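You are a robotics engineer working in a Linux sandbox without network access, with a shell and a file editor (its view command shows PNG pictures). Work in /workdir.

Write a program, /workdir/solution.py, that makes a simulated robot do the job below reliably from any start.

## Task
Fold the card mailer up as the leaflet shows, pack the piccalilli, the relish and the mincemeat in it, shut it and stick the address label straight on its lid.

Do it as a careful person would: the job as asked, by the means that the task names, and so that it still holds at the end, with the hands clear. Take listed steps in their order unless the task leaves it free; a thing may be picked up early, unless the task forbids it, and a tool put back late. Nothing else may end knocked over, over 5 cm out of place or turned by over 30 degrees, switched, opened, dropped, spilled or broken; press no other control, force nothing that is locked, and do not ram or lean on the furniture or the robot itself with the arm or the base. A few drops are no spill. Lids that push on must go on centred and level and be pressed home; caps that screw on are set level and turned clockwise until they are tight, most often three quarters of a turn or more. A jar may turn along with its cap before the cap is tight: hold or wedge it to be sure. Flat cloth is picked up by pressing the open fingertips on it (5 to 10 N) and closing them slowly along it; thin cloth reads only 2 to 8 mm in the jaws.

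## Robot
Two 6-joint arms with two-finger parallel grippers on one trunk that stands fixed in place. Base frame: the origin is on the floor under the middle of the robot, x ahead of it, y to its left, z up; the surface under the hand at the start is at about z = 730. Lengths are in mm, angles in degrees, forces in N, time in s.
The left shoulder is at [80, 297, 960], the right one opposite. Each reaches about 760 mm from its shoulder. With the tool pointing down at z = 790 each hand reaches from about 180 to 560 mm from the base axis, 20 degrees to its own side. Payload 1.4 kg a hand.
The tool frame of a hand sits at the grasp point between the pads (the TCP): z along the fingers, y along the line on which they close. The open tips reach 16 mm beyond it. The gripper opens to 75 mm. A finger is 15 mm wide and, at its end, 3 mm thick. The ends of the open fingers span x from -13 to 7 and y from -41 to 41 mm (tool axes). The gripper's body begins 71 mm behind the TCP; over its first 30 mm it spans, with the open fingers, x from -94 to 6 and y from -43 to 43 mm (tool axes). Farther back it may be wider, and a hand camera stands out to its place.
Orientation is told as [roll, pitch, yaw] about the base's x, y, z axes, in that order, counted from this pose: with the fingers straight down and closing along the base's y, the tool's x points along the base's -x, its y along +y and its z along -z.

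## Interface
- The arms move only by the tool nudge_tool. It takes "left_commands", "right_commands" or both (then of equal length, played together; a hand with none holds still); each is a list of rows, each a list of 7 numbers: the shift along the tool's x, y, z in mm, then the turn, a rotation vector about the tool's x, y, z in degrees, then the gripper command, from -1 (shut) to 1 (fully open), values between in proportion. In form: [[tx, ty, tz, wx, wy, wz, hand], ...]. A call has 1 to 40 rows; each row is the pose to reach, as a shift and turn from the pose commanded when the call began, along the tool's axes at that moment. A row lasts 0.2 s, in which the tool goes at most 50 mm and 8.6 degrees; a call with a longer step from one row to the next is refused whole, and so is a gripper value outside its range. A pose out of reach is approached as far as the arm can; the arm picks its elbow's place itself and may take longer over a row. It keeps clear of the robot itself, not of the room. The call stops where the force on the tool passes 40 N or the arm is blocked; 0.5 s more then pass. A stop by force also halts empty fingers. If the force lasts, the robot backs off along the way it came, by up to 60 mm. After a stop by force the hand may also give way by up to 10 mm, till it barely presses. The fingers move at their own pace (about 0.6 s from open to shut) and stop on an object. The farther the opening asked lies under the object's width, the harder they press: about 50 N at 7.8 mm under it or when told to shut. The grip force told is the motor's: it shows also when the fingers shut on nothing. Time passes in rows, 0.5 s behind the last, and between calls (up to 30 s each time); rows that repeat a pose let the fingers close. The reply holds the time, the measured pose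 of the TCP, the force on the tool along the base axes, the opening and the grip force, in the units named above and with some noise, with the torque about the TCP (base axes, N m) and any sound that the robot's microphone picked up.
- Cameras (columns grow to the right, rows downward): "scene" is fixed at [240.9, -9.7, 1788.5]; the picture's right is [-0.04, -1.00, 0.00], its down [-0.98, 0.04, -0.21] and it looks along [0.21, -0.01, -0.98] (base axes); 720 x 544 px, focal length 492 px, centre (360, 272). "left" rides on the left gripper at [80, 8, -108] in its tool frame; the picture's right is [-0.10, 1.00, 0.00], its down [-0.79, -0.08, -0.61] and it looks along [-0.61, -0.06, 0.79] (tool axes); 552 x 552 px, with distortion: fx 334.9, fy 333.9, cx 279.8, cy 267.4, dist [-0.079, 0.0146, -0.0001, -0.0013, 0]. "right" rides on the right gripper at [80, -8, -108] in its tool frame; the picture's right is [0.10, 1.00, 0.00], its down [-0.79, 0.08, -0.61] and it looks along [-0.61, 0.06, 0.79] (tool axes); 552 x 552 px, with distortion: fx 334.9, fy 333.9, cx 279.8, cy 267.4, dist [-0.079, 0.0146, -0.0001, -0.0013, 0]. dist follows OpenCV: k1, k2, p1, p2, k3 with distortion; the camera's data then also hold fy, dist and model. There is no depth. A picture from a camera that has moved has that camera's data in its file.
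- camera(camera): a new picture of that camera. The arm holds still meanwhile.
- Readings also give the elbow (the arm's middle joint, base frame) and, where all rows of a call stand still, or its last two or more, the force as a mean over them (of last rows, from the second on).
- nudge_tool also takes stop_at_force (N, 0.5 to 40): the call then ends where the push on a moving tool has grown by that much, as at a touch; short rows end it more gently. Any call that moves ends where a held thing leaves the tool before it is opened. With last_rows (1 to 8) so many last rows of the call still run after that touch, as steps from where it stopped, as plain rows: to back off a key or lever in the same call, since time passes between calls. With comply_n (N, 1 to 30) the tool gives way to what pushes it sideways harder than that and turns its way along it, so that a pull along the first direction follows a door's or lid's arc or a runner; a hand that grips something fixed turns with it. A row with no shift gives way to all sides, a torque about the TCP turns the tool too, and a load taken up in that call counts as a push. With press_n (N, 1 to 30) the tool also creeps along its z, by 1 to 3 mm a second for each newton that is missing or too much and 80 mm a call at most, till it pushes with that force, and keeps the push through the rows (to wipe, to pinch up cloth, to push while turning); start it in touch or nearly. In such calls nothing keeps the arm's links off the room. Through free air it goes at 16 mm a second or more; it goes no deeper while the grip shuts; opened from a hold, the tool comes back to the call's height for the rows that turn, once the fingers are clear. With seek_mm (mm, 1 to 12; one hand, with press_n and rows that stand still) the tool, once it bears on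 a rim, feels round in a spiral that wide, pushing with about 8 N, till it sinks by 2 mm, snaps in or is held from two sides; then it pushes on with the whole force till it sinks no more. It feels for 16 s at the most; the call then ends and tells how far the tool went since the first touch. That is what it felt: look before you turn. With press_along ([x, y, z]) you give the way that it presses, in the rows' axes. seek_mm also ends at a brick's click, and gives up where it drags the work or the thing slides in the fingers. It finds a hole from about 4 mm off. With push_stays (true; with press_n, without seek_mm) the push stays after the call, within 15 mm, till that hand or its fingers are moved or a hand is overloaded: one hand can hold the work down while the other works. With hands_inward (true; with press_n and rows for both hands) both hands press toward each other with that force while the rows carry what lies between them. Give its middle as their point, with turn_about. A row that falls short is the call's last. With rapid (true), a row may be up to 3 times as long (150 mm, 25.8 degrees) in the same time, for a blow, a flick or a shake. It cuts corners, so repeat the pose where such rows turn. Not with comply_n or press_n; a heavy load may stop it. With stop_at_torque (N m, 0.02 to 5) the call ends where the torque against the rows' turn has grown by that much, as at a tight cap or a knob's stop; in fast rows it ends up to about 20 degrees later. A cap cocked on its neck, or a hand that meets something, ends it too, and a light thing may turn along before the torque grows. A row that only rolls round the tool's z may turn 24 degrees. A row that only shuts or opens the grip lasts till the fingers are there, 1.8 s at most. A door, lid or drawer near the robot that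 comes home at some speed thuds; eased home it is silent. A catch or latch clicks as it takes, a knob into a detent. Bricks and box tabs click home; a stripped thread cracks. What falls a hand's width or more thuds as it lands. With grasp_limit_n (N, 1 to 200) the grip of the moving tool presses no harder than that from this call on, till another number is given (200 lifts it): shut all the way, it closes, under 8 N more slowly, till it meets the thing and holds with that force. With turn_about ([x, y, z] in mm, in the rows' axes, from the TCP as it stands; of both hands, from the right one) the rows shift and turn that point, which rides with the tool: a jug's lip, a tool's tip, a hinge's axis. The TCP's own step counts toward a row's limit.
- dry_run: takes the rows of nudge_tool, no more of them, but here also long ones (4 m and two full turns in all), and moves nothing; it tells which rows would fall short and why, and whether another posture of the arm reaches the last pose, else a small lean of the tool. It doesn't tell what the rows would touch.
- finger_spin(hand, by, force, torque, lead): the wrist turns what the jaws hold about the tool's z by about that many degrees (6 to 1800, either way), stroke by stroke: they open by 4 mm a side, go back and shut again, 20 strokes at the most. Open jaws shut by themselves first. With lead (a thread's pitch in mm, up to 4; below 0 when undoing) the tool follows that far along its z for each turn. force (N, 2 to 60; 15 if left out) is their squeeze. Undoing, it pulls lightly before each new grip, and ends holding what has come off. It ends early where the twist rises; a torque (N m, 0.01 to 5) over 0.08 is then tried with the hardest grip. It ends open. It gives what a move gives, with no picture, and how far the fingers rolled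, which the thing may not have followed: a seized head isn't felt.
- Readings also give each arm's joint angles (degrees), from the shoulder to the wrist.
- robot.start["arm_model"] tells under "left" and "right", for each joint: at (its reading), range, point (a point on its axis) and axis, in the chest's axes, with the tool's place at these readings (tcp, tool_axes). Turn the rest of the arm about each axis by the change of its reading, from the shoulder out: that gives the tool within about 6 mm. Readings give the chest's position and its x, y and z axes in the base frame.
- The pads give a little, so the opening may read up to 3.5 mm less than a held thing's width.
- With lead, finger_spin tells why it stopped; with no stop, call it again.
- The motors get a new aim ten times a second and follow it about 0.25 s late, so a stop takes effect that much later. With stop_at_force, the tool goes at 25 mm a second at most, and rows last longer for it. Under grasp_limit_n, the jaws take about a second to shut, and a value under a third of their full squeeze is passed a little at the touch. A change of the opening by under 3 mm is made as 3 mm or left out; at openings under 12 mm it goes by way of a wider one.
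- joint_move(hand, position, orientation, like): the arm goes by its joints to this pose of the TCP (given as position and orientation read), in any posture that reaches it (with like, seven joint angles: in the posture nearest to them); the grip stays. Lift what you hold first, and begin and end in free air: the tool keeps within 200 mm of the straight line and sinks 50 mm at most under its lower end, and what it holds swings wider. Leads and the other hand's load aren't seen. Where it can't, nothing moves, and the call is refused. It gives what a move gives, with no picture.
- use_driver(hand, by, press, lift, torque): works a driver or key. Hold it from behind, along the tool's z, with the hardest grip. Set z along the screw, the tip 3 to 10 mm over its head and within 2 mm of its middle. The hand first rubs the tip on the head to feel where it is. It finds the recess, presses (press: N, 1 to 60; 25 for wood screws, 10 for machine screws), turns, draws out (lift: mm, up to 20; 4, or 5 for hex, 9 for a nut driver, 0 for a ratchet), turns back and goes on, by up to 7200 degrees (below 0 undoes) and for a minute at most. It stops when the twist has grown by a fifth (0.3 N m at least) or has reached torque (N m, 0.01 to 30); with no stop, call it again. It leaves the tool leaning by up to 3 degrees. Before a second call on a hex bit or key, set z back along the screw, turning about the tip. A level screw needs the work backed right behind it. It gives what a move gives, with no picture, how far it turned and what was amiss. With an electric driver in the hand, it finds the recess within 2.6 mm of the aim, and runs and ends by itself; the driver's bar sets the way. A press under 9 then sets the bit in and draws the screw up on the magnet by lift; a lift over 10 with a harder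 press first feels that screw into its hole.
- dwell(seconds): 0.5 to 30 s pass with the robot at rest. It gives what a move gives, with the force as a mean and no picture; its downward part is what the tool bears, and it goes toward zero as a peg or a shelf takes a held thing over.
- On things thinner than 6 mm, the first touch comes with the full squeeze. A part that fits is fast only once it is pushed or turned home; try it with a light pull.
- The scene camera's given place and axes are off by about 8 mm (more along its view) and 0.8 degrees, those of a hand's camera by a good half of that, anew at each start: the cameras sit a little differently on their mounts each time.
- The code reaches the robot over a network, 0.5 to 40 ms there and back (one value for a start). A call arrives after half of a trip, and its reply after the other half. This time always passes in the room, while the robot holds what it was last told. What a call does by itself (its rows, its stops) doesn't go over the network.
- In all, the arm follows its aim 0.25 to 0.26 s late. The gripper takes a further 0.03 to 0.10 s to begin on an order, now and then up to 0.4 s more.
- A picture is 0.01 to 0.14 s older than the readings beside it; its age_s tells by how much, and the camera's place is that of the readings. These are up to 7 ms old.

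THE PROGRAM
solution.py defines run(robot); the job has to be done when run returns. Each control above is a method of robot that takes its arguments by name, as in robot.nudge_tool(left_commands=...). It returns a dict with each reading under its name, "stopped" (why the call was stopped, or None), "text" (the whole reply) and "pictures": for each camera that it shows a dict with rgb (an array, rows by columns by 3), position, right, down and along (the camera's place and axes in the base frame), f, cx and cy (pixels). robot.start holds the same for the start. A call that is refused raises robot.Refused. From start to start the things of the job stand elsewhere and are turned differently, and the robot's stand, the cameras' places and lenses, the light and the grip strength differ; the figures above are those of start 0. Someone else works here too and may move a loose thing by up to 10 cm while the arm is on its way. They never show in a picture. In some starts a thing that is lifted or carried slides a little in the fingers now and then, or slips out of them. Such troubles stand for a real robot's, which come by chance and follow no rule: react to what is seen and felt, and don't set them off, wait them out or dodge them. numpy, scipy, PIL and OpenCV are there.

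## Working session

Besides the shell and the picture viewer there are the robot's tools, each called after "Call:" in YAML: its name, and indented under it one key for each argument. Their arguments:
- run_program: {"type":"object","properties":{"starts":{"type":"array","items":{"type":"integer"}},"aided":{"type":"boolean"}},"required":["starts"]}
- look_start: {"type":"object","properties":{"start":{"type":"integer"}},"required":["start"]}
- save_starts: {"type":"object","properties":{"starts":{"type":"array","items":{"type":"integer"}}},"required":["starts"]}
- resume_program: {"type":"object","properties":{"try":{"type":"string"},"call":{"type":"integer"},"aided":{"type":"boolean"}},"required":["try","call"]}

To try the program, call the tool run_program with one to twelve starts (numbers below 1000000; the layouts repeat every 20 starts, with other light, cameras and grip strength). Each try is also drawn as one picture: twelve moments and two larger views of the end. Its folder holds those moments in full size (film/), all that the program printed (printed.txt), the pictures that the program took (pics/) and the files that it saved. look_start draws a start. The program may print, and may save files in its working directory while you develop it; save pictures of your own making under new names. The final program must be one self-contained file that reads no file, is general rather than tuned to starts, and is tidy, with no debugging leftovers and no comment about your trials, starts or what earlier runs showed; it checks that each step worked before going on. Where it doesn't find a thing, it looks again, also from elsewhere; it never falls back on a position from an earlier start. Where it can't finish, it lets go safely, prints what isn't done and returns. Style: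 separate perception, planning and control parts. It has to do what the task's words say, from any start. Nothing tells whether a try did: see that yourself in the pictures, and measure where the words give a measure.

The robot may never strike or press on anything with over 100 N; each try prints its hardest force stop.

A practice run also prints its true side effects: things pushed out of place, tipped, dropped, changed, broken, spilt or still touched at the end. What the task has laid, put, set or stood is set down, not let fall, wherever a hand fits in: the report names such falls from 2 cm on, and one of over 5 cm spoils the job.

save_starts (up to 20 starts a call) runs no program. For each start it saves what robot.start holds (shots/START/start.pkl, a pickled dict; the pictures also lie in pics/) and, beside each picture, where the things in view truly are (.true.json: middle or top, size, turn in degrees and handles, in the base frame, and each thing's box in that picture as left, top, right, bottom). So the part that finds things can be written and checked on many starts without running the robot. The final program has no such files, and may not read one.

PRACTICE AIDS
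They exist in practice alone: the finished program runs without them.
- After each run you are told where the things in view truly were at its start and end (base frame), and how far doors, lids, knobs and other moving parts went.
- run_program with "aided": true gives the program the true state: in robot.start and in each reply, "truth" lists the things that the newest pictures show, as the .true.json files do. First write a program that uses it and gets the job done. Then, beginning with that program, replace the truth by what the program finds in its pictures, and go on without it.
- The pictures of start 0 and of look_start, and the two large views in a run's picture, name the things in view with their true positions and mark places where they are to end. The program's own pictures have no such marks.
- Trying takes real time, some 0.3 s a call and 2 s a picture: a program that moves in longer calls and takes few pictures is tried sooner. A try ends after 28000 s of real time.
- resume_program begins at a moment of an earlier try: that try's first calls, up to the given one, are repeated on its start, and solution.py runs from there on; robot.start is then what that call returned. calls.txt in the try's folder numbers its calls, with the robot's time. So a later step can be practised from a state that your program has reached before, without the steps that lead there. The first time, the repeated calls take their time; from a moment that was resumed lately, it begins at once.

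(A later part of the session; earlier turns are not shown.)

```bash
cd /workdir; cat src/c_ctl.py
```

```text
# ======================================================================
# Control
# ======================================================================

class Trouble(Exception):
    """A step that could not be done."""


class Arm:
    """One arm: turns wanted true poses into commands that allow for its errors and its joints' friction."""

    FRICTION = vec(0.38, 0.87, 0.9, 0.76, 0.7, 0.55)
    STIFFNESS = np.radians([80, 80, 80, 10, 10, 10])

    def __init__(self, hand, start):
        self.hand = hand
        self.side = 1 if hand == "left" else -1
        chest = pose(np.array(start["chest axes"]).T, start["chest position"])
        self.kin = Kinematics(start["arm_model"][hand], chest)
        self.note(start)
        self.cal = Calibration(self.kin, inverse(self.read) @ View(start["pictures"][hand]).given)
        self.casts = [colour_cast(start["pictures"][hand]["rgb"])]
        self.opening = 75.0
        self.tip = vec(0, 0, 16)
        self.bias = vec(0, -0.05, -0.22, -0.05, 0, 0)
        self.unsure = False
        self.restart()

    def note(self, reply):
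        h = self.hand
        axes = Rotation.from_euler("xyz", reply[h + "_orientation"], degrees=True).as_matrix() @ TOOL_DOWN
        self.read = pose(axes, reply[h + "_position"])
        self.q = self.kin.solve(self.read)
        self.width = reply[h + "_width"]
        self.force = np.array(reply[h + "_ft_force"])

    def restart(self):
        """Goes on from where the arm stands."""
        self.told, self.way, self.trim = self.read, np.zeros(6), np.zeros(6)
        self.wanted, self.push = self.pose, np.zeros(3)

    @property
    def lag(self):
        return self.kin.solve(self.told) - self.q - self.bias

    @property
    def lead(self):
        return np.tanh(self.lag / 0.3)

    @property
    def links(self):
        effort = self.STIFFNESS * (self.lag - np.clip(self.lag, -self.FRICTION, self.FRICTION))
        return self.cal.link_angles(self.q, self.lead) - self.cal.GIVE * effort

    @property
    def pose(self):
        return self.kin.forward(self.links)

    @property
    def at(self):
        return apply(self.pose, self.tip)

    def effort(self, links, push):
        """The joints' torques with which the fingertip exerts this force."""
        tool, points, axes = self.kin.chain(links)
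        tip = tool[..., :3, :3] @ self.tip + tool[..., :3, 3]
        return np.sum(axes * np.cross(tip[..., None, :] - points, push), -1) / 1000

    def straining(self, tools, push):
        """These poses, and those toward which the arm strains while it exerts a force there."""
        links = self.kin.solve(tools)
        return np.array([tools, self.kin.forward(links + self.effort(links, push) / self.STIFFNESS)])

    def within_reach(self, tool):
        """The links' angles for a pose, tilted a little about the fingertip where the wrist cannot bend so far."""
        links = self.kin.solve(tool)
        axis, tip = self.kin.chain(links)[2][3] * np.sign(links[3]), pose(None, apply(tool, self.tip))
        best, most = None, -8
        for tilt in range(11):
            links = self.kin.solve(tip @ pose(turn(axis, -tilt), 0 * Z) @ inverse(tip) @ tool)
            slack = self.kin.slack(self.cal.motor_angles(links, 0))
            if slack > 1:
                return links
            if slack > most:
                best, most = links, slack
        if best is None:
            raise Trouble(f"the {self.hand} hand cannot reach {np.round(tool[:3, 3])}")
        return best

    def aim(self, links, push):
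        """The pose to command so that the links come to these angles and the fingertip exerts this force."""
        effort = self.effort(links, push)
        lag = self.FRICTION * self.way + effort / self.STIFFNESS
        motors = self.cal.motor_angles(links, np.tanh(lag / 0.3)) + self.cal.GIVE * effort
        return self.kin.forward(motors + lag + self.bias + self.trim)

    def command(self, tool, push):
        links = self.within_reach(tool)
        self.way = np.clip(self.way + (links - self.kin.solve(self.wanted)) / 0.1, -1, 1)
        self.wanted, self.push = tool, push
        told = self.aim(links, push)
        leeway = max(np.linalg.norm(push) - 6, 0) / 2
        return shifted(told, np.clip(15 - platform_gap(told, self.opening), 0, leeway) * X)

    def insist(self):
        """Adds to the coming commands what the joints lack under a load."""
        limit = vec(3, 3, 3, 10, 10, 5)
        self.trim = np.clip(self.trim + self.kin.solve(self.wanted) - self.links, -limit, limit)

    @property
    def miss(self):
        """How far the fingertip is from where it should be."""
        return self.at - apply(self.wanted, self.tip)

    def correct(self):
        """Alters the next command so that each joint makes up what it lacks."""
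        lack = self.kin.solve(self.wanted) - self.links
        along = (lack * self.way > 0) & (np.abs(self.way) > 0.9)
        fix = np.abs(lack) > vec(0.06, 0.06, 0.08, 0.12, 0.15, 0.3)
        self.trim = np.clip(np.where(fix, np.where(along, self.trim + lack, 0), self.trim), -0.8, 0.8)
        self.way = np.where(fix, np.sign(lack), self.way)


def straight(start, poses, step=30.0, swing=6.0):
    out = []
    for goal in poses:
        gap = untwist(inverse(start) @ goal)
        count = int(max(np.linalg.norm(gap[:3]) / step, np.linalg.norm(gap[3:]) / swing)) + 1
        out += [blend(start, goal, (i + 1) / count) for i in range(count)]
        start = goal
    return out


def by_joints(arm, start, goal):
    a, b = arm.kin.solve(start), arm.kin.solve(goal)
    count = int(np.abs(b - a).max() / 4) + 1
    return straight(start, [arm.kin.forward(a + (b - a) * (i + 1) / count) for i in range(count)], 35.0, 7.0)


class Rig:
    """Both arms and the cameras."""

    def __init__(self, robot):
        self.robot = robot
        self.arms = {hand: Arm(hand, robot.start) for hand in HANDS}
        self.left, self.right = self.arms["left"], self.arms["right"]
        self.reply, self.clicks, self.stops = robot.start, 0, {}

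    def other(self, arm):
        return self.right if arm is self.left else self.left

    def note(self, reply):
        self.reply = reply
        self.clicks += "click" in reply["text"]
        for arm in self.arms.values():
            arm.note(reply)
        return reply

    def look(self, arm):
        picture = self.robot.camera(camera=arm.hand)["pictures"][arm.hand]
        arm.casts.append(colour_cast(picture["rgb"]))
        view = View(picture, np.mean(arm.casts[:30], 0))
        view.pose = arm.pose @ arm.cal.mount
        return view

    def look_at_scene(self):
        return View(self.robot.camera(camera="scene")["pictures"]["scene"])

    def last_stop(self, arm):
        """Where the hand was when a call last ended early since it gripped, else where it is."""
        return self.stops.get(arm, arm.pose)[:3, 3]

    def send(self, commands, **options):
        """Runs lists of commanded poses, one for each arm, row by row together; tells the row that failed, if any."""
        count = max(len(c) for c in commands.values())
        for first in range(0, count, 40):
            rows = {}
            for arm, poses in commands.items():
                part = [poses[min(i, len(poses) - 1)] for i in range(first, min(first + 40, count))]
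                rows[arm.hand + "_commands"] = [[*map(float, untwist(inverse(arm.told) @ t)), float(arm.opening / 37.5 - 1)]
                                                for t in part]
                arm.told = part[-1]
            reply = self.note(self.robot.nudge_tool(**rows, **options))
            if reply["stopped"] or "out of reach" in reply["text"]:
                for arm in self.arms.values() if reply["stopped"] else commands:
                    arm.restart()
                    arm.unsure, self.stops[arm] = True, arm.pose
                row = re.search(r"row (\d+)", reply["text"])
                return first + (int(row[1]) - 1 if row else 0)
        return None

    def anchor(self, arm):
        """After a call that ended early, gives the arm a command that is known again."""
        here = arm.read
        angles = Rotation.from_matrix(here[:3, :3] @ TOOL_DOWN).as_euler("xyz", degrees=True)
        try:
            self.note(self.robot.joint_move(hand=arm.hand, position=here[:3, 3].tolist(), orientation=angles.tolist(),
                                            like=[float(q) for q in self.reply[arm.hand + "_joint angles"]]))
        except self.robot.Refused:
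            return
        arm.told, arm.unsure = here, False

    def play(self, paths, pushes=None, rest=2, tries=3, **options):
        """Moves arms along lists of true poses, together; pushes lists the force to exert at each. After a stop the
        rest of the way is tried again, unless the hand has met something hard."""
        for arm in paths:
            if arm.unsure:
                self.anchor(arm)
        before = {arm: (arm.wanted, arm.way, arm.push) for arm in self.arms.values()}
        pushes = {**{arm: np.zeros((len(path), 3)) for arm, path in paths.items()}, **(pushes or {})}
        try:
            commands = {arm: [arm.command(*aim) for aim in zip(path, pushes[arm])] for arm, path in paths.items()}
        except Trouble:
            for arm, state in before.items():
                arm.wanted, arm.way, arm.push = state
            raise
        count = max(len(c) for c in commands.values())
        even, sources = {arm: [] for arm in commands}, []
        last = {arm: arm.told for arm in commands}
        for i in range(count + rest):
            goals = {arm: c[min(i, len(c) - 1)] for arm, c in commands.items()}
            split = max(len(straight(last[arm], [goals[arm]], 48.0, 8.4)) for arm in goals)
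            for arm in goals:
                even[arm] += [blend(last[arm], goals[arm], (k + 1) / split) for k in range(split)]
            sources += [i] * split
            last = goals
        failed = self.send(even, **options)
        if failed is None or not self.reply["stopped"]:
            return failed is None
        stop = self.reply["text"]
        for arm in set(before) - set(paths) if tries > 1 else ():
            self.play({arm: [before[arm][0]]}, {arm: [before[arm][2]]}, tries=1)
        force = re.search(r"limit at (\d+) N", stop)
        if force:
            tries = 1 if int(force[1]) > 44 else min(tries, 2)
        left = [{arm: rows[min(sources[failed], len(rows) - 1):] for arm, rows in d.items()} for d in (paths, pushes)]
        return tries > 1 and self.play(*left, rest, tries - 1, **options)

    def move(self, arm, *poses, step=25.0, swing=6.0, width=None, push=(0, 0, 0), **options):
        arm.opening = arm.opening if width is None else width
        path = straight(arm.wanted, poses, step, swing)
        path += path[-1:] * (int(np.linalg.norm(arm.push - push) / 3) + 1 - len(path))
        return self.play({arm: path}, {arm: np.linspace(arm.push, push, len(path) + 1)[1:]}, **options)

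    def drive(self, arm, tools, pushes, step=12.0, swing=6.0, **options):
        """Moves the fingertip through poses, exerting a force at each."""
        path, forces = [], []
        for before, tool, old, push in zip([arm.wanted] + list(tools), tools, [arm.push] + list(pushes), pushes):
            gap = untwist(inverse(before) @ tool)
            far = np.linalg.norm(apply(tool, arm.tip) - apply(before, arm.tip))
            count = int(max(far / step, np.linalg.norm(gap[3:]) / swing, np.linalg.norm(push - old) / 3)) + 1
            ends = [t @ pose(None, arm.tip) for t in (before, tool)]
            path += [blend(*ends, (i + 1) / count) @ pose(None, -arm.tip) for i in range(count)]
            forces += list(np.linspace(old, push, count + 1)[1:])
        return self.play({arm: path}, {arm: forces}, **{"rest": 1, **options})

    def travel(self, arm, goal):
        return self.play({arm: by_joints(arm, arm.wanted, goal)})

    def settle(self, arm, within=0.8):
        """Brings a free hand closer to the pose wanted."""
        for _ in range(3):
            if np.linalg.norm(arm.pose[:3, 3] - arm.wanted[:3, 3]) < within:
                break
            arm.correct()
            self.play({arm: [arm.wanted]})
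        arm.trim = arm.trim * 0.5

    def creep(self, arm, tools):
        """Goes through poses that lie in a line, making up at each what the hand lacked at the one before; ends where
        something keeps the hand from sinking."""
        for tool in tools:
            self.move(arm, tool, step=10, rest=1)
            if arm.miss[2] > 9:
                arm.insist()
                self.move(arm, tool)
                if arm.miss[2] > 9:
                    return False
            arm.insist()
        return True

    def grip(self, arm, width, rows=3, **options):
        arm.opening = width
        self.stops.pop(arm, None)
        self.send({arm: [arm.told] * rows}, **options)
```

```bash
cd /workdir; cat src/e_job.py
```

```text
# ======================================================================
# The job
# ======================================================================

class Bench:
    """What is known of the things on the table, and the looks and moves that all steps share."""

    def __init__(self, robot):
        self.rig = Rig(robot)
        self.left, self.right = self.rig.left, self.rig.right
        self.mailer = self.board = self.feeder = self.label = self.grip_offset = self.carried = None
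        self.last_step = self.last_roll = None
        self.jars, self.upset, self.handy = {}, set(), set()
        self.idle, self.tries = {self.left, self.right}, Counter()

    # ------------------------------------------------------------------ looking

    def park(self, *arms):
        self.rig.play({arm: by_joints(arm, arm.wanted, park_pose(arm)) for arm in arms})

    def spot_blank(self):
        """Roughly where the flat blank lies, by the fixed camera or else by those of the hands."""
        def search(view):
            return find_blank(view, CARD_Z, (370, -50), 280, np.arange(-30, 30.1, 2))

        found = [search(self.rig.look_at_scene())]
        for arm in (self.left, self.right):
            if max(score for _, score in found) < 0.35:
                self.rig.travel(arm, viewpoint(vec(400, -50, CARD_Z), 420, -60 * arm.side, 55))
                found.append(search(self.rig.look(arm)))
                self.park(arm)
        blank, score = max(found, key=lambda f: f[1])
        trace_note("blank", [f[1] for f in found])
        if score < 0.15:
            raise Trouble("the flat mailer is nowhere to be seen")
        return blank

    def sight_blank(self, arm, blank):
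        """Takes pictures of the blank from many sides for the hand's calibration."""
        views = []
        arm.cal.forget()
        arm.wanted = arm.pose
        for tool in survey_poses(arm, blank):
            self.rig.travel(arm, tool)
            views.append(self.rig.look(arm))
            arm.cal.add(views[-1], arm.q, arm.lead, blank)
        ends = [finger_tip(views, arm.cal.given_mount, end) for end in Calibration.FINGER_ENDS]
        if all(end is not None for end in ends):
            arm.cal.ends = (views[0], np.array(ends))
        self.park(arm)

    def survey(self):
        """Finds the blank, and learns from it where the hands and their cameras truly are."""
        arms = (self.left, self.right)
        self.park(*arms)
        for _ in range(3):
            blank = self.spot_blank()
            for arm in arms:
                self.sight_blank(arm, blank)
            if not all(arm.cal.sightings for arm in arms):
                continue
            blank = calibrate([arm.cal for arm in arms], blank)
            for arm in arms:
                arm.wanted = arm.pose
            trace_note("agreeing", [arm.cal.agreeing(blank) for arm in arms])
            if all(arm.cal.agreeing(blank) >= 9 for arm in arms):
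                self.mailer = Mailer(blank)
                return
        raise Trouble("the pictures of the flat mailer do not agree")

    def look_down(self, arm, aim, distance, headings=range(-90, 91, 15)):
        self.go(arm, view_from_above(arm, aim, distance, self.room(), headings), 75)
        self.idle.add(arm)
        return self.rig.look(arm)

    def look_round(self, spots):
        return [self.look_down(self.nearer_arm(spot), spot, 400) for spot in spots]

    def look_everywhere(self):
        return self.look_round(apply(self.board.frame, [(x, y, 0) for y in (-400, -180, 400, 200, 0) for x in (-120, 150)]))

    def explore(self):
        """Finds the board, the label and the jars."""
        views = self.look_round([self.mailer.point("base", x, y, 0) for y in (-320, 320) for x in (0, 190)])
        self.board = find_board(views, self.mailer.place)
        if not (self.see_label(views) or self.see_label(self.look_everywhere())):
            raise Trouble("the label is nowhere to be seen")
        for name in JARS:
            self.see_jar(views, name)
        for name in set(JARS) - set(self.jars):
            self.locate(name)

    def see_label(self, views):
        label = find_label(views, FEEDER_Z)
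        if label is not None:
            self.label, self.feeder = label, Block(label, (-8, 113), (-60, 58), (BOARD_Z - FEEDER_Z, 0))
        return label is not None

    def jar_pose(self, name):
        return self.jars[name] if name in self.jars else self.mailer.place @ pose(None, (*self.mailer.contents[name], 0))

    def see_jar(self, views, name, fallen=False, worst=np.inf, moved=None):
        """Notes where a jar is, and whether it is packed there, if the pictures show it well enough and within this
        range of distances from where it was; returns the misfit."""
        jar, misfit = find_jar(views, name, self.board, self.feeder, self.mailer, fallen)
        if misfit < worst and (not moved or moved[0] <= np.linalg.norm((jar - self.jar_pose(name))[:3, 3]) < moved[1]):
            within = inverse(self.mailer.place) @ jar
            contents = dict(self.mailer.without(name).contents)
            self.jars[name] = jar
            if all(is_locked(self.mailer, side) for side in SIDES) and well_packed(name, within):
                contents[name] = within[:2, 3]
                del self.jars[name]
                self.upset.discard(name)
            self.mailer = self.mailer.filled(contents)
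        return misfit

    def locate(self, name):
        """Looks for a jar where it was last seen, else everywhere; and from two more sides if it does not stand plainly."""
        def close_look(*headings):
            place = apply(self.jars[name], JAR_GRIP)
            return self.look_down(self.nearer_arm(place), place, 300, *headings)

        views = [close_look()] if name in self.jars else []
        misfit = self.see_jar(views, name)
        if misfit == np.inf and self.see_jar(self.look_everywhere(), name) == np.inf:
            raise Trouble(f"the {name} is nowhere to be seen")
        if name in self.jars and (misfit > 5 or name in self.upset):
            views += [close_look(range(-120, -29, 15)), close_look(range(15, 121, 15))]
            self.see_jar(views, name, fallen=self.tries[self.last_step] < 8)

    def watch(self, arms, vantage=0):
        """Pictures of the mailer from these hands."""
        goals = {arm: watch_pose(arm, self.mailer, vantage) for arm in arms}
        for arm in sorted(goals, key=lambda arm: -self.elbow_room(arm, goals[arm])):
            if np.linalg.norm(untwist(inverse(arm.wanted) @ goals[arm])) > 25:
                self.go(arm, goals[arm], 75)
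            self.idle.add(arm)
        return [self.rig.look(arm) for arm in arms]

    def observe(self, expected=None, arms=None, vantage=0):
        """Sees how the mailer lies, and whether its creases have the angles expected."""
        before = self.mailer.moved(flat_pose(*self.mailer.place[:2, 3], yaw_of(self.mailer.place), CARD_Z))
        self.mailer = before.bent(expected or {})
        for further in range(len(VANTAGES)):
            views = self.watch(arms or (self.left, self.right), vantage + further)
            if self.see_mailer(views, before):
                break
        else:
            raise Trouble("the mailer cannot be made out")
        for name in list(self.jars):
            self.see_jar(views, name, worst=5, moved=(50, np.inf))

    def see_mailer(self, views, before):
        fit = MailerFit(views, self.board)
        found = fit.find([self.mailer, before.moved(self.mailer.place)])
        plain = fit.agreement(found) > 0.6
        trace_fit(fit.agreement(found))
        self.mailer = found if plain else self.mailer.moved(found.place)
        return plain

    # ------------------------------------------------------------------ moving and holding

    def things(self):
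        """Points on the loose jars, the label's feeder and the leaflet behind the board."""
        points = [apply(jar, JAR_POINTS) for jar in self.jars.values()] + [np.zeros((0, 3))]
        if self.board is not None:
            foot = self.board.frame @ pose(turn(Y, 30), (self.board.half[0] + 26) * X)
            points.append(Block(foot, (0, 10), (-230, 230), (0, 290)).edges(20))
        if self.feeder is not None:
            points.append(self.feeder.edges(12))
        return np.vstack(points)

    def room(self):
        return Room([self.mailer], self.things())

    def nearer_arm(self, point):
        return self.left if point[1] > -60 else self.right

    def stance(self, arm):
        return Stance(arm, arm.straining(arm.wanted, arm.push), arm.opening)

    def elbow_room(self, arm, *tools):
        return arms_margin(arm, np.array(tools), 75.0, self.stance(self.rig.other(arm))).min()

    def make_room(self, arm, *tools):
        """Stows the other arm if it stands idle in the way."""
        if self.rig.other(arm) in self.idle and self.elbow_room(arm, *tools) < 12:
            self.stow(self.rig.other(arm))

    def go(self, arm, goal, width, load=0.0):
        """Moves a hand through free air; a load is the radius of what it holds."""
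        goal = off_platform(goal, width, 18)
        self.idle.discard(arm)
        self.make_room(arm, goal)
        for _ in range(3):
            path = plan_route(arm, goal, width, self.room(), self.stance(self.rig.other(arm)), load)
            arm.opening, arm.trim = arm.opening if load else width, np.zeros(6)
            if self.rig.play({arm: path}, rest=1) or np.linalg.norm(untwist(inverse(arm.wanted) @ goal)) < 12:
                arm.unsure |= np.linalg.norm(arm.lag / arm.FRICTION) > 5.5
                return
            self.rig.move(arm, shifted(arm.wanted, vec(12, 8 * arm.side, 12)))
        raise Trouble(f"the {arm.hand} hand is held up on its way")

    def stow(self, arm):
        self.go(arm, park_pose(arm), arm.opening)
        self.idle.add(arm)

    def stroke(self, arm, touches, turns=ANY_WAY, **ways):
        return Stroke(arm, touches, turns, self.things(), **ways)

    def plan_hold(self, strokes, holds):
        """The pose of the hand that holds the mailer down, and the poses of the other hand's strokes beside it."""
        holder = self.rig.other(strokes[0].arm)
        holder.tip = fingertip(0, 0)
        room = Room([touch.mailer for stroke in strokes for touch in stroke.touches], self.things())
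        best = (np.inf, None, None)
        for hold, cost in holding_poses(holder, holds, room):
            if cost < best[0]:
                stance = Stance(holder, holder.straining(hold, -holds.force * Z), holds.width)
                paths, costs = zip(*(stroke.best(stance) for stroke in strokes))
                best = min(best, (cost + sum(costs), hold, paths), key=lambda plan: plan[0])
        if best[1] is None:
            raise Trouble("there is no room for both hands at the mailer")
        trace_plan(holder, best[0], [best[1]], *best[2])
        return best[1:]

    def hold(self, arm, tool, force, width=0.0):
        arm.tip = fingertip(0, 0)
        self.go(arm, shifted(tool, 22 * Z), width)
        self.rig.drive(arm, [shifted(tool, 5 * Z)], [0 * Z])
        self.rig.settle(arm, 1.5)
        self.rig.drive(arm, [tool, tool], [-Z, -force * Z])
        trace(self, arm, "hold")

    def let_go(self, arm, away=25 * Z):
        arm.trim = np.zeros(6)
        self.rig.drive(arm, [arm.wanted, shifted(arm.wanted, away)], [0 * Z, 0 * Z], rest=0)

    def reach(self, arm, touches, tools, step=12.0, swing=6.0):
        """Moves a finger through these touches."""
        arm.tip, arm.opening = fingertip(touches[-1].width, touches[-1].finger, touches[-1].depth), touches[-1].width
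        self.rig.drive(arm, tools, [t.push for t in touches], step, swing)

    def sweep(self, arm, touches, tools, step=9.0, swing=6.0):
        """Pushes a panel through these touches, as hard as it takes to keep to the way."""
        for touch, tool in zip(touches, tools):
            self.reach(arm, [touch], [tool], step, swing)
            trace(self, arm, " s")
            if np.linalg.norm(arm.miss) > 2:
                arm.insist()

    def set_crease(self, arm, seconds):
        """Holds a fold for a while, so that it springs back less."""
        self.rig.drive(arm, [arm.wanted], [arm.push])
        self.rig.note(self.rig.robot.dwell(seconds=seconds))
        trace(self, arm, "set")

    def back_off(self, arm, tools, step=18.0):
        """Leaves the work through these poses, shunning the platform; upward, if that way is barred."""
        arm.trim = np.zeros(6)
        tools = [off_platform(tool, arm.opening, 24) for tool in tools]
        if not self.rig.drive(arm, tools, np.zeros((len(tools), 3)), step, rest=0):
            self.rig.move(arm, shifted(arm.wanted, vec(10, 0, max(tools[-1][2, 3] - arm.wanted[2, 3], 10))))

    def release(self, arm, width, back):
        """Opens the fingers, wider than what they hold in any case, and draws them back."""
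        self.rig.grip(arm, min(max(width, round(arm.width) + 14), 75), rows=1, grasp_limit_n=200)
        self.back_off(arm, [drawn_back(arm.wanted, back / 2), drawn_back(arm.wanted, back)])

    # ------------------------------------------------------------------ moving the mailer

    def push_blank(self):
        """Pushes the flat blank away by its front edge, with the open fingertips lightly on the board."""
        mailer = self.mailer
        arm, by = self.nearer_arm(mailer.place[:3, 3]), (NEAREST_X + 10 - mailer.place[0, 3]) * X
        arm.tip = vec(-8, 0, 16)
        tools = np.array([mailer.place @ pose(axes, vec(-114, 0, -THICK) - axes @ arm.tip)
                          for axes in postures([0], range(0, 51, 5), [180])])
        tool = tools[(strain(arm, tools, 70.0, self.room()) + 0.1 * lean_of(tools[:, :3, :3])).argmin()]
        trace_plan(arm, strain(arm, tools, 70.0, self.room()).min(), [tool])
        self.go(arm, shifted(tool, vec(8, 0, 18)), 70)
        self.rig.drive(arm, [shifted(tool, 8 * Z), tool, shifted(tool, by + 10 * X)], [0 * Z, -3 * Z, 2 * X - 3 * Z], 6, rest=3)
        trace(self, arm, "pushed")
        self.let_go(arm, vec(-8, 0, 3))
        self.let_go(arm)
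        self.mailer = mailer.moved(shifted(mailer.place, by))
        self.observe()

    def take_wall(self, arm, tool):
        """Grips a wall; the front wall comes upright thereby."""
        mailer = self.mailer
        arm.tip = fingertip(0, 0)
        astride = shifted(tool, mailer.direction("base", -X) * 24 * math.cos(math.radians(mailer.angles["front wall"])))
        self.go(arm, drawn_back(astride, 55), 28 if mailer.contents else 56)
        self.rig.drive(arm, [astride], [0 * Z])
        self.rig.move(arm, tool, width=20, step=4)
        self.rig.grip(arm, 0, grasp_limit_n=32)
        along = unit(np.cross(Z, tool[:3, 1]))
        self.mailer, self.grip_offset = mailer.bent({"front wall": 90}), along * (arm.miss @ along)
        trace(self, arm, "took")

    def drift(self, holder):
        """How far the mailer has gone from its place with the hand that grips it."""
< truncated lines 306-690 >
...     self.go(arm, way[-1], 42, 33)
        rig.settle(arm)
        self.check_held(arm, name)
        rig.creep(arm, [shifted(place, height * Z) for height in (76, 60, 45, 28, 12)])
        self.check_held(arm, name)
        if arm.at[2] - place[2, 3] > 26:
            self.upset |= set(mailer.contents)
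            self.back_off(arm, way[::-1])
            raise Trouble(f"the {name} meets something on its way down")
        place = shifted(place, mailer.direction("base", Y) * (JAR_SLOTS[name][1] - slot[1]))
        rig.creep(arm, [shifted(place, 5 * Z)])
        self.set_jar_down(arm, place)
        self.jars[name], view = goal, rig.look(arm)
        for each in [name, *mailer.contents]:
            self.see_jar([view], each, worst=12, moved=(0, 100))
        self.upset |= {name, *mailer.contents} & set(self.jars)
        self.observe()

    # ------------------------------------------------------------------ shutting

    def twist(self, arm, tools):
        """Grips a flap, folds it through these poses, and lets it go half way back."""
        rig = self.rig
        arm.tip = fingertip(0, 0)
        self.go(arm, drawn_back(tools[0], 45), 48)
        rig.move(arm, tools[0], step=12)
        rig.settle(arm, 2)
        rig.grip(arm, 0)
        trace(self, arm, "gripped")
        rig.drive(arm, tools[1:], np.zeros((len(tools) - 1, 3)), rest=4)
        trace(self, arm, "twisted")
        self.back_off(arm, tools[-2:1:-1])
        self.release(arm, 30, 45)
        trace(self, arm, "off")

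    def fold_wing(self, side):
        arm, name = self.rig.arms[side], side + " lid wing"
        holder = self.rig.other(arm)
        there = self.mailer.moved(packing_place(self.board, -42) if side == "left" else SHUTTING_PLACE)
        strokes = [self.stroke(arm, *wing_plough(there, side), upright=0, turning=6)]
        if there.angles[name] < 40:
            shapes = [there.bent({name: angle}) for angle in np.linspace(max(there.angles[name], 16), 114, 6)]
            strokes.append(Twist(arm, name, there, shapes, self.things()))
        paths = self.bring(holder, there, strokes, ["front", "side"], 14)
        self.carry(holder, there.place, 14)
        self.observe(arms=[arm])
        tools, *twisting = [[self.mailer.frames["lid"] @ inverse(there.frames["lid"]) @ tool for tool in path] for path in paths]
        if twisting:
            self.twist(arm, *twisting)
            self.mailer = self.mailer.bent({name: 58})
        self.go(arm, drawn_back(tools[0], 15), 36)
        self.sweep(arm, strokes[0].touches, tools)
        self.rig.move(arm, shifted(tools[-1], self.mailer.direction("lid", -4 * Z)), width=19.5, rest=4)
        self.set_crease(arm, 3)
        self.rig.move(arm, shifted(arm.wanted, self.mailer.direction("lid", 15 * Z)), width=70, step=5, rest=1)
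        self.release(arm, 70, 85)
        trace(self, arm, "off")
        self.put_down(holder)
        self.observe({name: 90})

    def fold_tuck(self):
        arm, holder, mailer = self.right, self.left, self.mailer
        shapes = [mailer.bent({"lid": lid, "tuck flap": tuck})
                  for lid, tuck in np.linspace((mailer.angles["lid"], max(mailer.angles["tuck flap"], 16)), (-42, 108), 6)]
        hold, (tools,) = self.plan_hold([Twist(arm, "tuck flap", mailer, shapes, self.things())], by_rim(mailer, "left", 14))
        self.hold(holder, hold, 14)
        self.twist(arm, tools)
        self.let_go(holder)
        self.observe({"tuck flap": 57})

    def open_lid(self):
        """Swings a lid back that has not gone in."""
        arm, holder, touches = self.right, self.left, opening_stroke(self.mailer, -1)
        hold, (tools,) = self.plan_hold([self.stroke(arm, touches, turning=30)], by_rim(self.mailer, "left", 16))
        self.go(arm, drawn_back(tools[0], 50), 60)
        self.hold(holder, hold, 16)
        self.sweep(arm, touches, tools)
        self.set_crease(arm, 3)
        self.back_off(arm, tools[-2:-5:-1] + [drawn_back(tools[-4], 55)])
        self.let_go(holder)
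        self.observe({"lid": -20})

    def shut(self):
        arm, holder, mailer = self.right, self.left, self.mailer
        limp = mailer.angles["tuck flap"] > 60 or self.tries["shut the lid"] > 1
        stroke = self.stroke(arm, *shutting_stroke(mailer, -20, 1, limp), turning=22)
        hold, (tools,) = self.plan_hold([stroke], by_rim(mailer, "left", 16))
        touches, last, across = stroke.touches, -len(SHUTTING), mailer.direction("base", Y)
        self.go(arm, shifted(tools[0], 30 * Z), 36)
        self.hold(holder, hold, 16)
        self.reach(arm, touches[:1], tools[:1])
        self.rig.settle(arm, 2)
        for touch, tool in zip(touches[1:last], tools[1:last]):
            self.sweep(arm, [touch], [shifted(tool, across * np.clip((arm.at - touch.point) @ across, -8, 8))])
        for touch, tool in zip(touches[last:], tools[last:]):
            self.reach(arm, [touch], [tool], 6)
            trace(self, arm, " down")
        self.rig.drive(arm, tools[-1:], [-14 * Z], rest=4)
        self.set_crease(arm, 5)
        self.let_go(arm)
        self.let_go(holder)
        self.observe({"lid": 90, "tuck flap": 90})

    # ------------------------------------------------------------------ the label

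    def take_label(self):
        rig, arm = self.rig, self.right
        grasp, back = shifted(self.label @ LABEL_GRASP, 4 * Z), self.label[:3, :3] @ -heading(LABEL_HEADING)
        arm.tip = fingertip(0, 0)
        self.go(arm, shifted(grasp, 50 * back), 44)
        rig.settle(arm)
        rig.creep(arm, [shifted(grasp, far * back) for far in (30, 14, 0)])
        rig.settle(arm, 3.5)
        trace(self, arm, "at")
        rig.grip(arm, 0)
        rig.move(arm, shifted(grasp, vec(-5, 0, 45)), step=5)
        trace(self, arm, "got")

    def lay_label(self):
        """Lets the label lie loosely on the lid and between the fingers, and turns it till it is straight."""
        rig, arm, mailer = self.rig, self.right, self.mailer
        spot = mailer.point("base", *LABEL_SPOT + 5 * Z)
        laid = pose(mailer.place[:3, :3], spot) @ inverse(LABEL_SLIDE) @ LABEL_GRASP
        self.go(arm, shifted(laid, 45 * Z), 0, 40)
        rig.settle(arm)
        if not shows_label(*self.watch([self.left]), arm.pose @ LABEL_IN_HAND, mailer):
            raise Trouble("the label is not in the hand")
        for attempt in range(6):
            if attempt:
                rig.grip(arm, 0)
            rig.move(arm, laid, step=4)
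            rig.grip(arm, 8)
            skew = self.see_loose_label(self.watch([self.left]), spot + 3 * Z)
            if skew is not None and abs(skew) < 2.6 + 0.3 * attempt:
                return
            laid = about(spot, Z, -(skew or 0)) @ laid

    def see_loose_label(self, views, spot):
        """By how many degrees the label is turned against the mailer; None if it cannot be made out."""
        label = find_loose_label(*views, spot)
        trace_note("skew", None if label is None else untwist(inverse(self.mailer.place) @ label).round(1))
        return None if label is None else untwist(inverse(self.mailer.place) @ label)[5]

    def dab(self, arm, tools):
        for tool in tools:
            way = [arm.wanted, shifted(arm.wanted, 12 * Z), shifted(tool, 12 * Z), tool, tool]
            self.rig.drive(arm, way, [0 * Z] * 4 + [-10 * Z], rest=3)
            trace(self, arm, "dab")

    def stick_label(self):
        """One hand lays the label on the lid; the other presses it on, and holds it while the first draws out from under it."""
        arm, helper, mailer = self.right, self.left, self.mailer
        if self.tries["stick the label on"] > 1 and self.see_stuck_label():
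            return
        if not (self.see_label([self.look_down(arm, self.label[:3, 3], 230)]) or self.see_label(self.look_everywhere())):
            raise Trouble("the label is not on its feeder")
        if self.is_labelled():
            return
        self.take_label()
        self.lay_label()
        self.hold(helper, *label_presses(mailer, (18, 25)), 8)
        self.rig.move(arm, shifted(arm.wanted, mailer.direction("base", 6 * Z - 34 * heading(30))), step=3)
        self.stow(arm)
        self.dab(helper, label_presses(mailer, (0, 0), (-18, -28), (18, -28), (-18, 28)))
        self.let_go(helper)
        self.observe()
        if not self.see_stuck_label():
            raise Trouble("the label is not on the lid")

    def is_labelled(self):
        return np.linalg.norm((self.label - self.mailer.place)[:2, 3]) < 100

    def see_stuck_label(self):
        top = self.mailer.point("base", *LABEL_SPOT)
        label = find_label(self.watch([self.left]) + [self.look_down(self.right, top, 260)], top[2])
        if label is None or np.linalg.norm(label[:3, 3] - top) > 60:
            return False
        self.label = label
        trace_note("label", untwist(inverse(self.mailer.place) @ label).round(1))
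        return True

    # ------------------------------------------------------------------ the order of the steps

    def wall_steps(self):
        """The steps that raise the front and back walls."""
        mailer, tries, place = self.mailer, self.tries, work_place(self.board, self.mailer)
        front, back = mailer.angles["front wall"], mailer.angles["back wall"]
        deeper = tries["fold the back wall"] < 3 and not (tries["lean the back wall"] or tries["fold the right ears"])
        steps = [(f"move the {name} aside", back < 25 and in_the_way(jar[:3, 3], self.places()), self.move_aside, name)
                 for name, jar in self.jars.items()]
        away = astray(mailer.place, place, 1 + tries["draw the blank"] / 3)
        return steps + [
            ("push the blank", front < 6 and mailer.place[0, 3] < NEAREST_X, self.push_blank),
            ("raise the front edge", front < 6, self.raise_front_edge),
            ("raise the lid", back < 25, self.raise_lid),
            ("fold the front wall", front < (62 if back < 62 else 50), self.fold_front_wall),
            ("draw the blank", back < 62 and away, self.draw_mailer, place),
            ("fold the back wall", back < (86 if deeper else 58), self.fold_back_wall)]

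    def side_steps(self):
        """The steps that close the tray's sides. A rolled wall whose tab has not clicked is pressed home again."""
        mailer, back = self.mailer, self.mailer.angles["back wall"]
        rolls = {side: self.tries[f"fold the {side} wall"] for side in ("right", "left")}
        loose = [side for side in rolls if not is_locked(mailer, side)]
        silent = [side for side in rolls if side not in loose and self.last_roll == (side, self.rig.clicks) and rolls[side] < 4]
        righted = self.last_step == "right the back wall"
        upright_lid = len(loose) < 2 and not silent and abs(mailer.angles["lid"]) <= 15
        crowded = back > 85 and not self.tries["fold the right ears"] and self.tries["lean the back wall"] < 3
        steps = [("lean the back wall", crowded, self.lean_back, -36, {"back wall": 76})]
        steps += [(f"fold the {side} ears", self.open_ears(side), self.fold_ears, side) for side in loose]
        steps += [("right the back wall", back < 76 if righted else back < 87 or silent and loose, self.right_back_wall),
                  ("lean the lid back", upright_lid and self.jars, self.lean_back, -60, {"lid": -28})]
        loose.sort(key=lambda side: rolls[side] + max(mailer.angles[side + " lid wing"] - 10, 0) / 12)
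        return steps + [(f"fold the {side} wall", True, self.fold_side, side) for side in silent + loose]

    def steps(self):
        """What is still to be done, in its order: the name and the action of each step."""
        mailer, angle, packing = self.mailer, self.mailer.angles, packing_place(self.board)
        shut = angle["lid"] > 82
        steps = self.wall_steps() + self.side_steps()
        steps += [("open the lid again", not shut and angle["lid"] > 15 and not is_tucked(mailer), self.open_lid),
                  ("put the tray in place", self.jars and astray(mailer.place, packing, 3), self.draw_mailer, packing)]
        steps += [(f"pack the {name}", name not in mailer.contents, self.pack, name) for name in JARS]
        for side in SIDES:
            folds = self.tries[f"fold the {side} wing"]
            least = 180 if not folds else 90 if folds <= self.tries["open the lid again"] else 80
            steps.append((f"fold the {side} wing", not shut and angle[side + " lid wing"] < least, self.fold_wing, side))
        least = 44 if self.tries["fold the tuck flap"] else 180
        steps += [("fold the tuck flap", not shut and angle["tuck flap"] < least, self.fold_tuck),
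                  ("shut the lid", not shut, self.shut),
                  ("stick the label on", not self.is_labelled(), self.stick_label)]
        return [(name, partial(*action)) for name, needed, *action in steps if needed]

    def look_again(self):
        """Looks at the mailer after a step has failed, from elsewhere with each further failure."""
        self.observe(vantage=self.tries[self.last_step] - 1)

    def retreat(self):
        """Puts back a jar that is being carried, lets go of the card and takes both hands off it."""
        for arm in {self.left, self.right} - self.idle:
            try:
                if self.carried and self.carried[0] is arm:
                    self.put_back(*self.carried)
                else:
                    self.back_off(arm, [arm.wanted])
                    self.release(arm, 0, 45)
            except Exception as trouble:
                print(f"Could not draw back: {trouble}.")

    def work(self):
        """Does the first step that is still to be done, and again, till none is left or one keeps failing."""
        unsure = False
        while self.steps():
            name, action = ("look again", self.look_again) if unsure else self.steps()[0]
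            self.tries[name] += 1
            if self.tries[name] > (40 if unsure else 12):
                return
            try:
                trace_step(self, name)
                self.last_step = self.last_step if unsure else name
                action()
                unsure = False
            except Exception as trouble:
                trace_error(trouble)
                print(f"Could not {name}: {trouble}.")
                self.retreat()
                unsure = True

    def withdraw(self):
        for arm in (self.left, self.right):
            try:
                self.stow(arm)
            except Exception as trouble:
                print(f"Could not stow a hand: {trouble}.")


def run(robot):
    job = Job(robot)
    try:
        job.survey()
        job.explore()
    except Exception as trouble:
        print(f"Nothing is done: {trouble}.")
        return
    job.work()
    job.withdraw()
    left = [name for name, _ in job.steps()]
    print("Not done: " + "; ".join(left) + "." if left else "The mailer is folded, packed, shut and labelled.")
```

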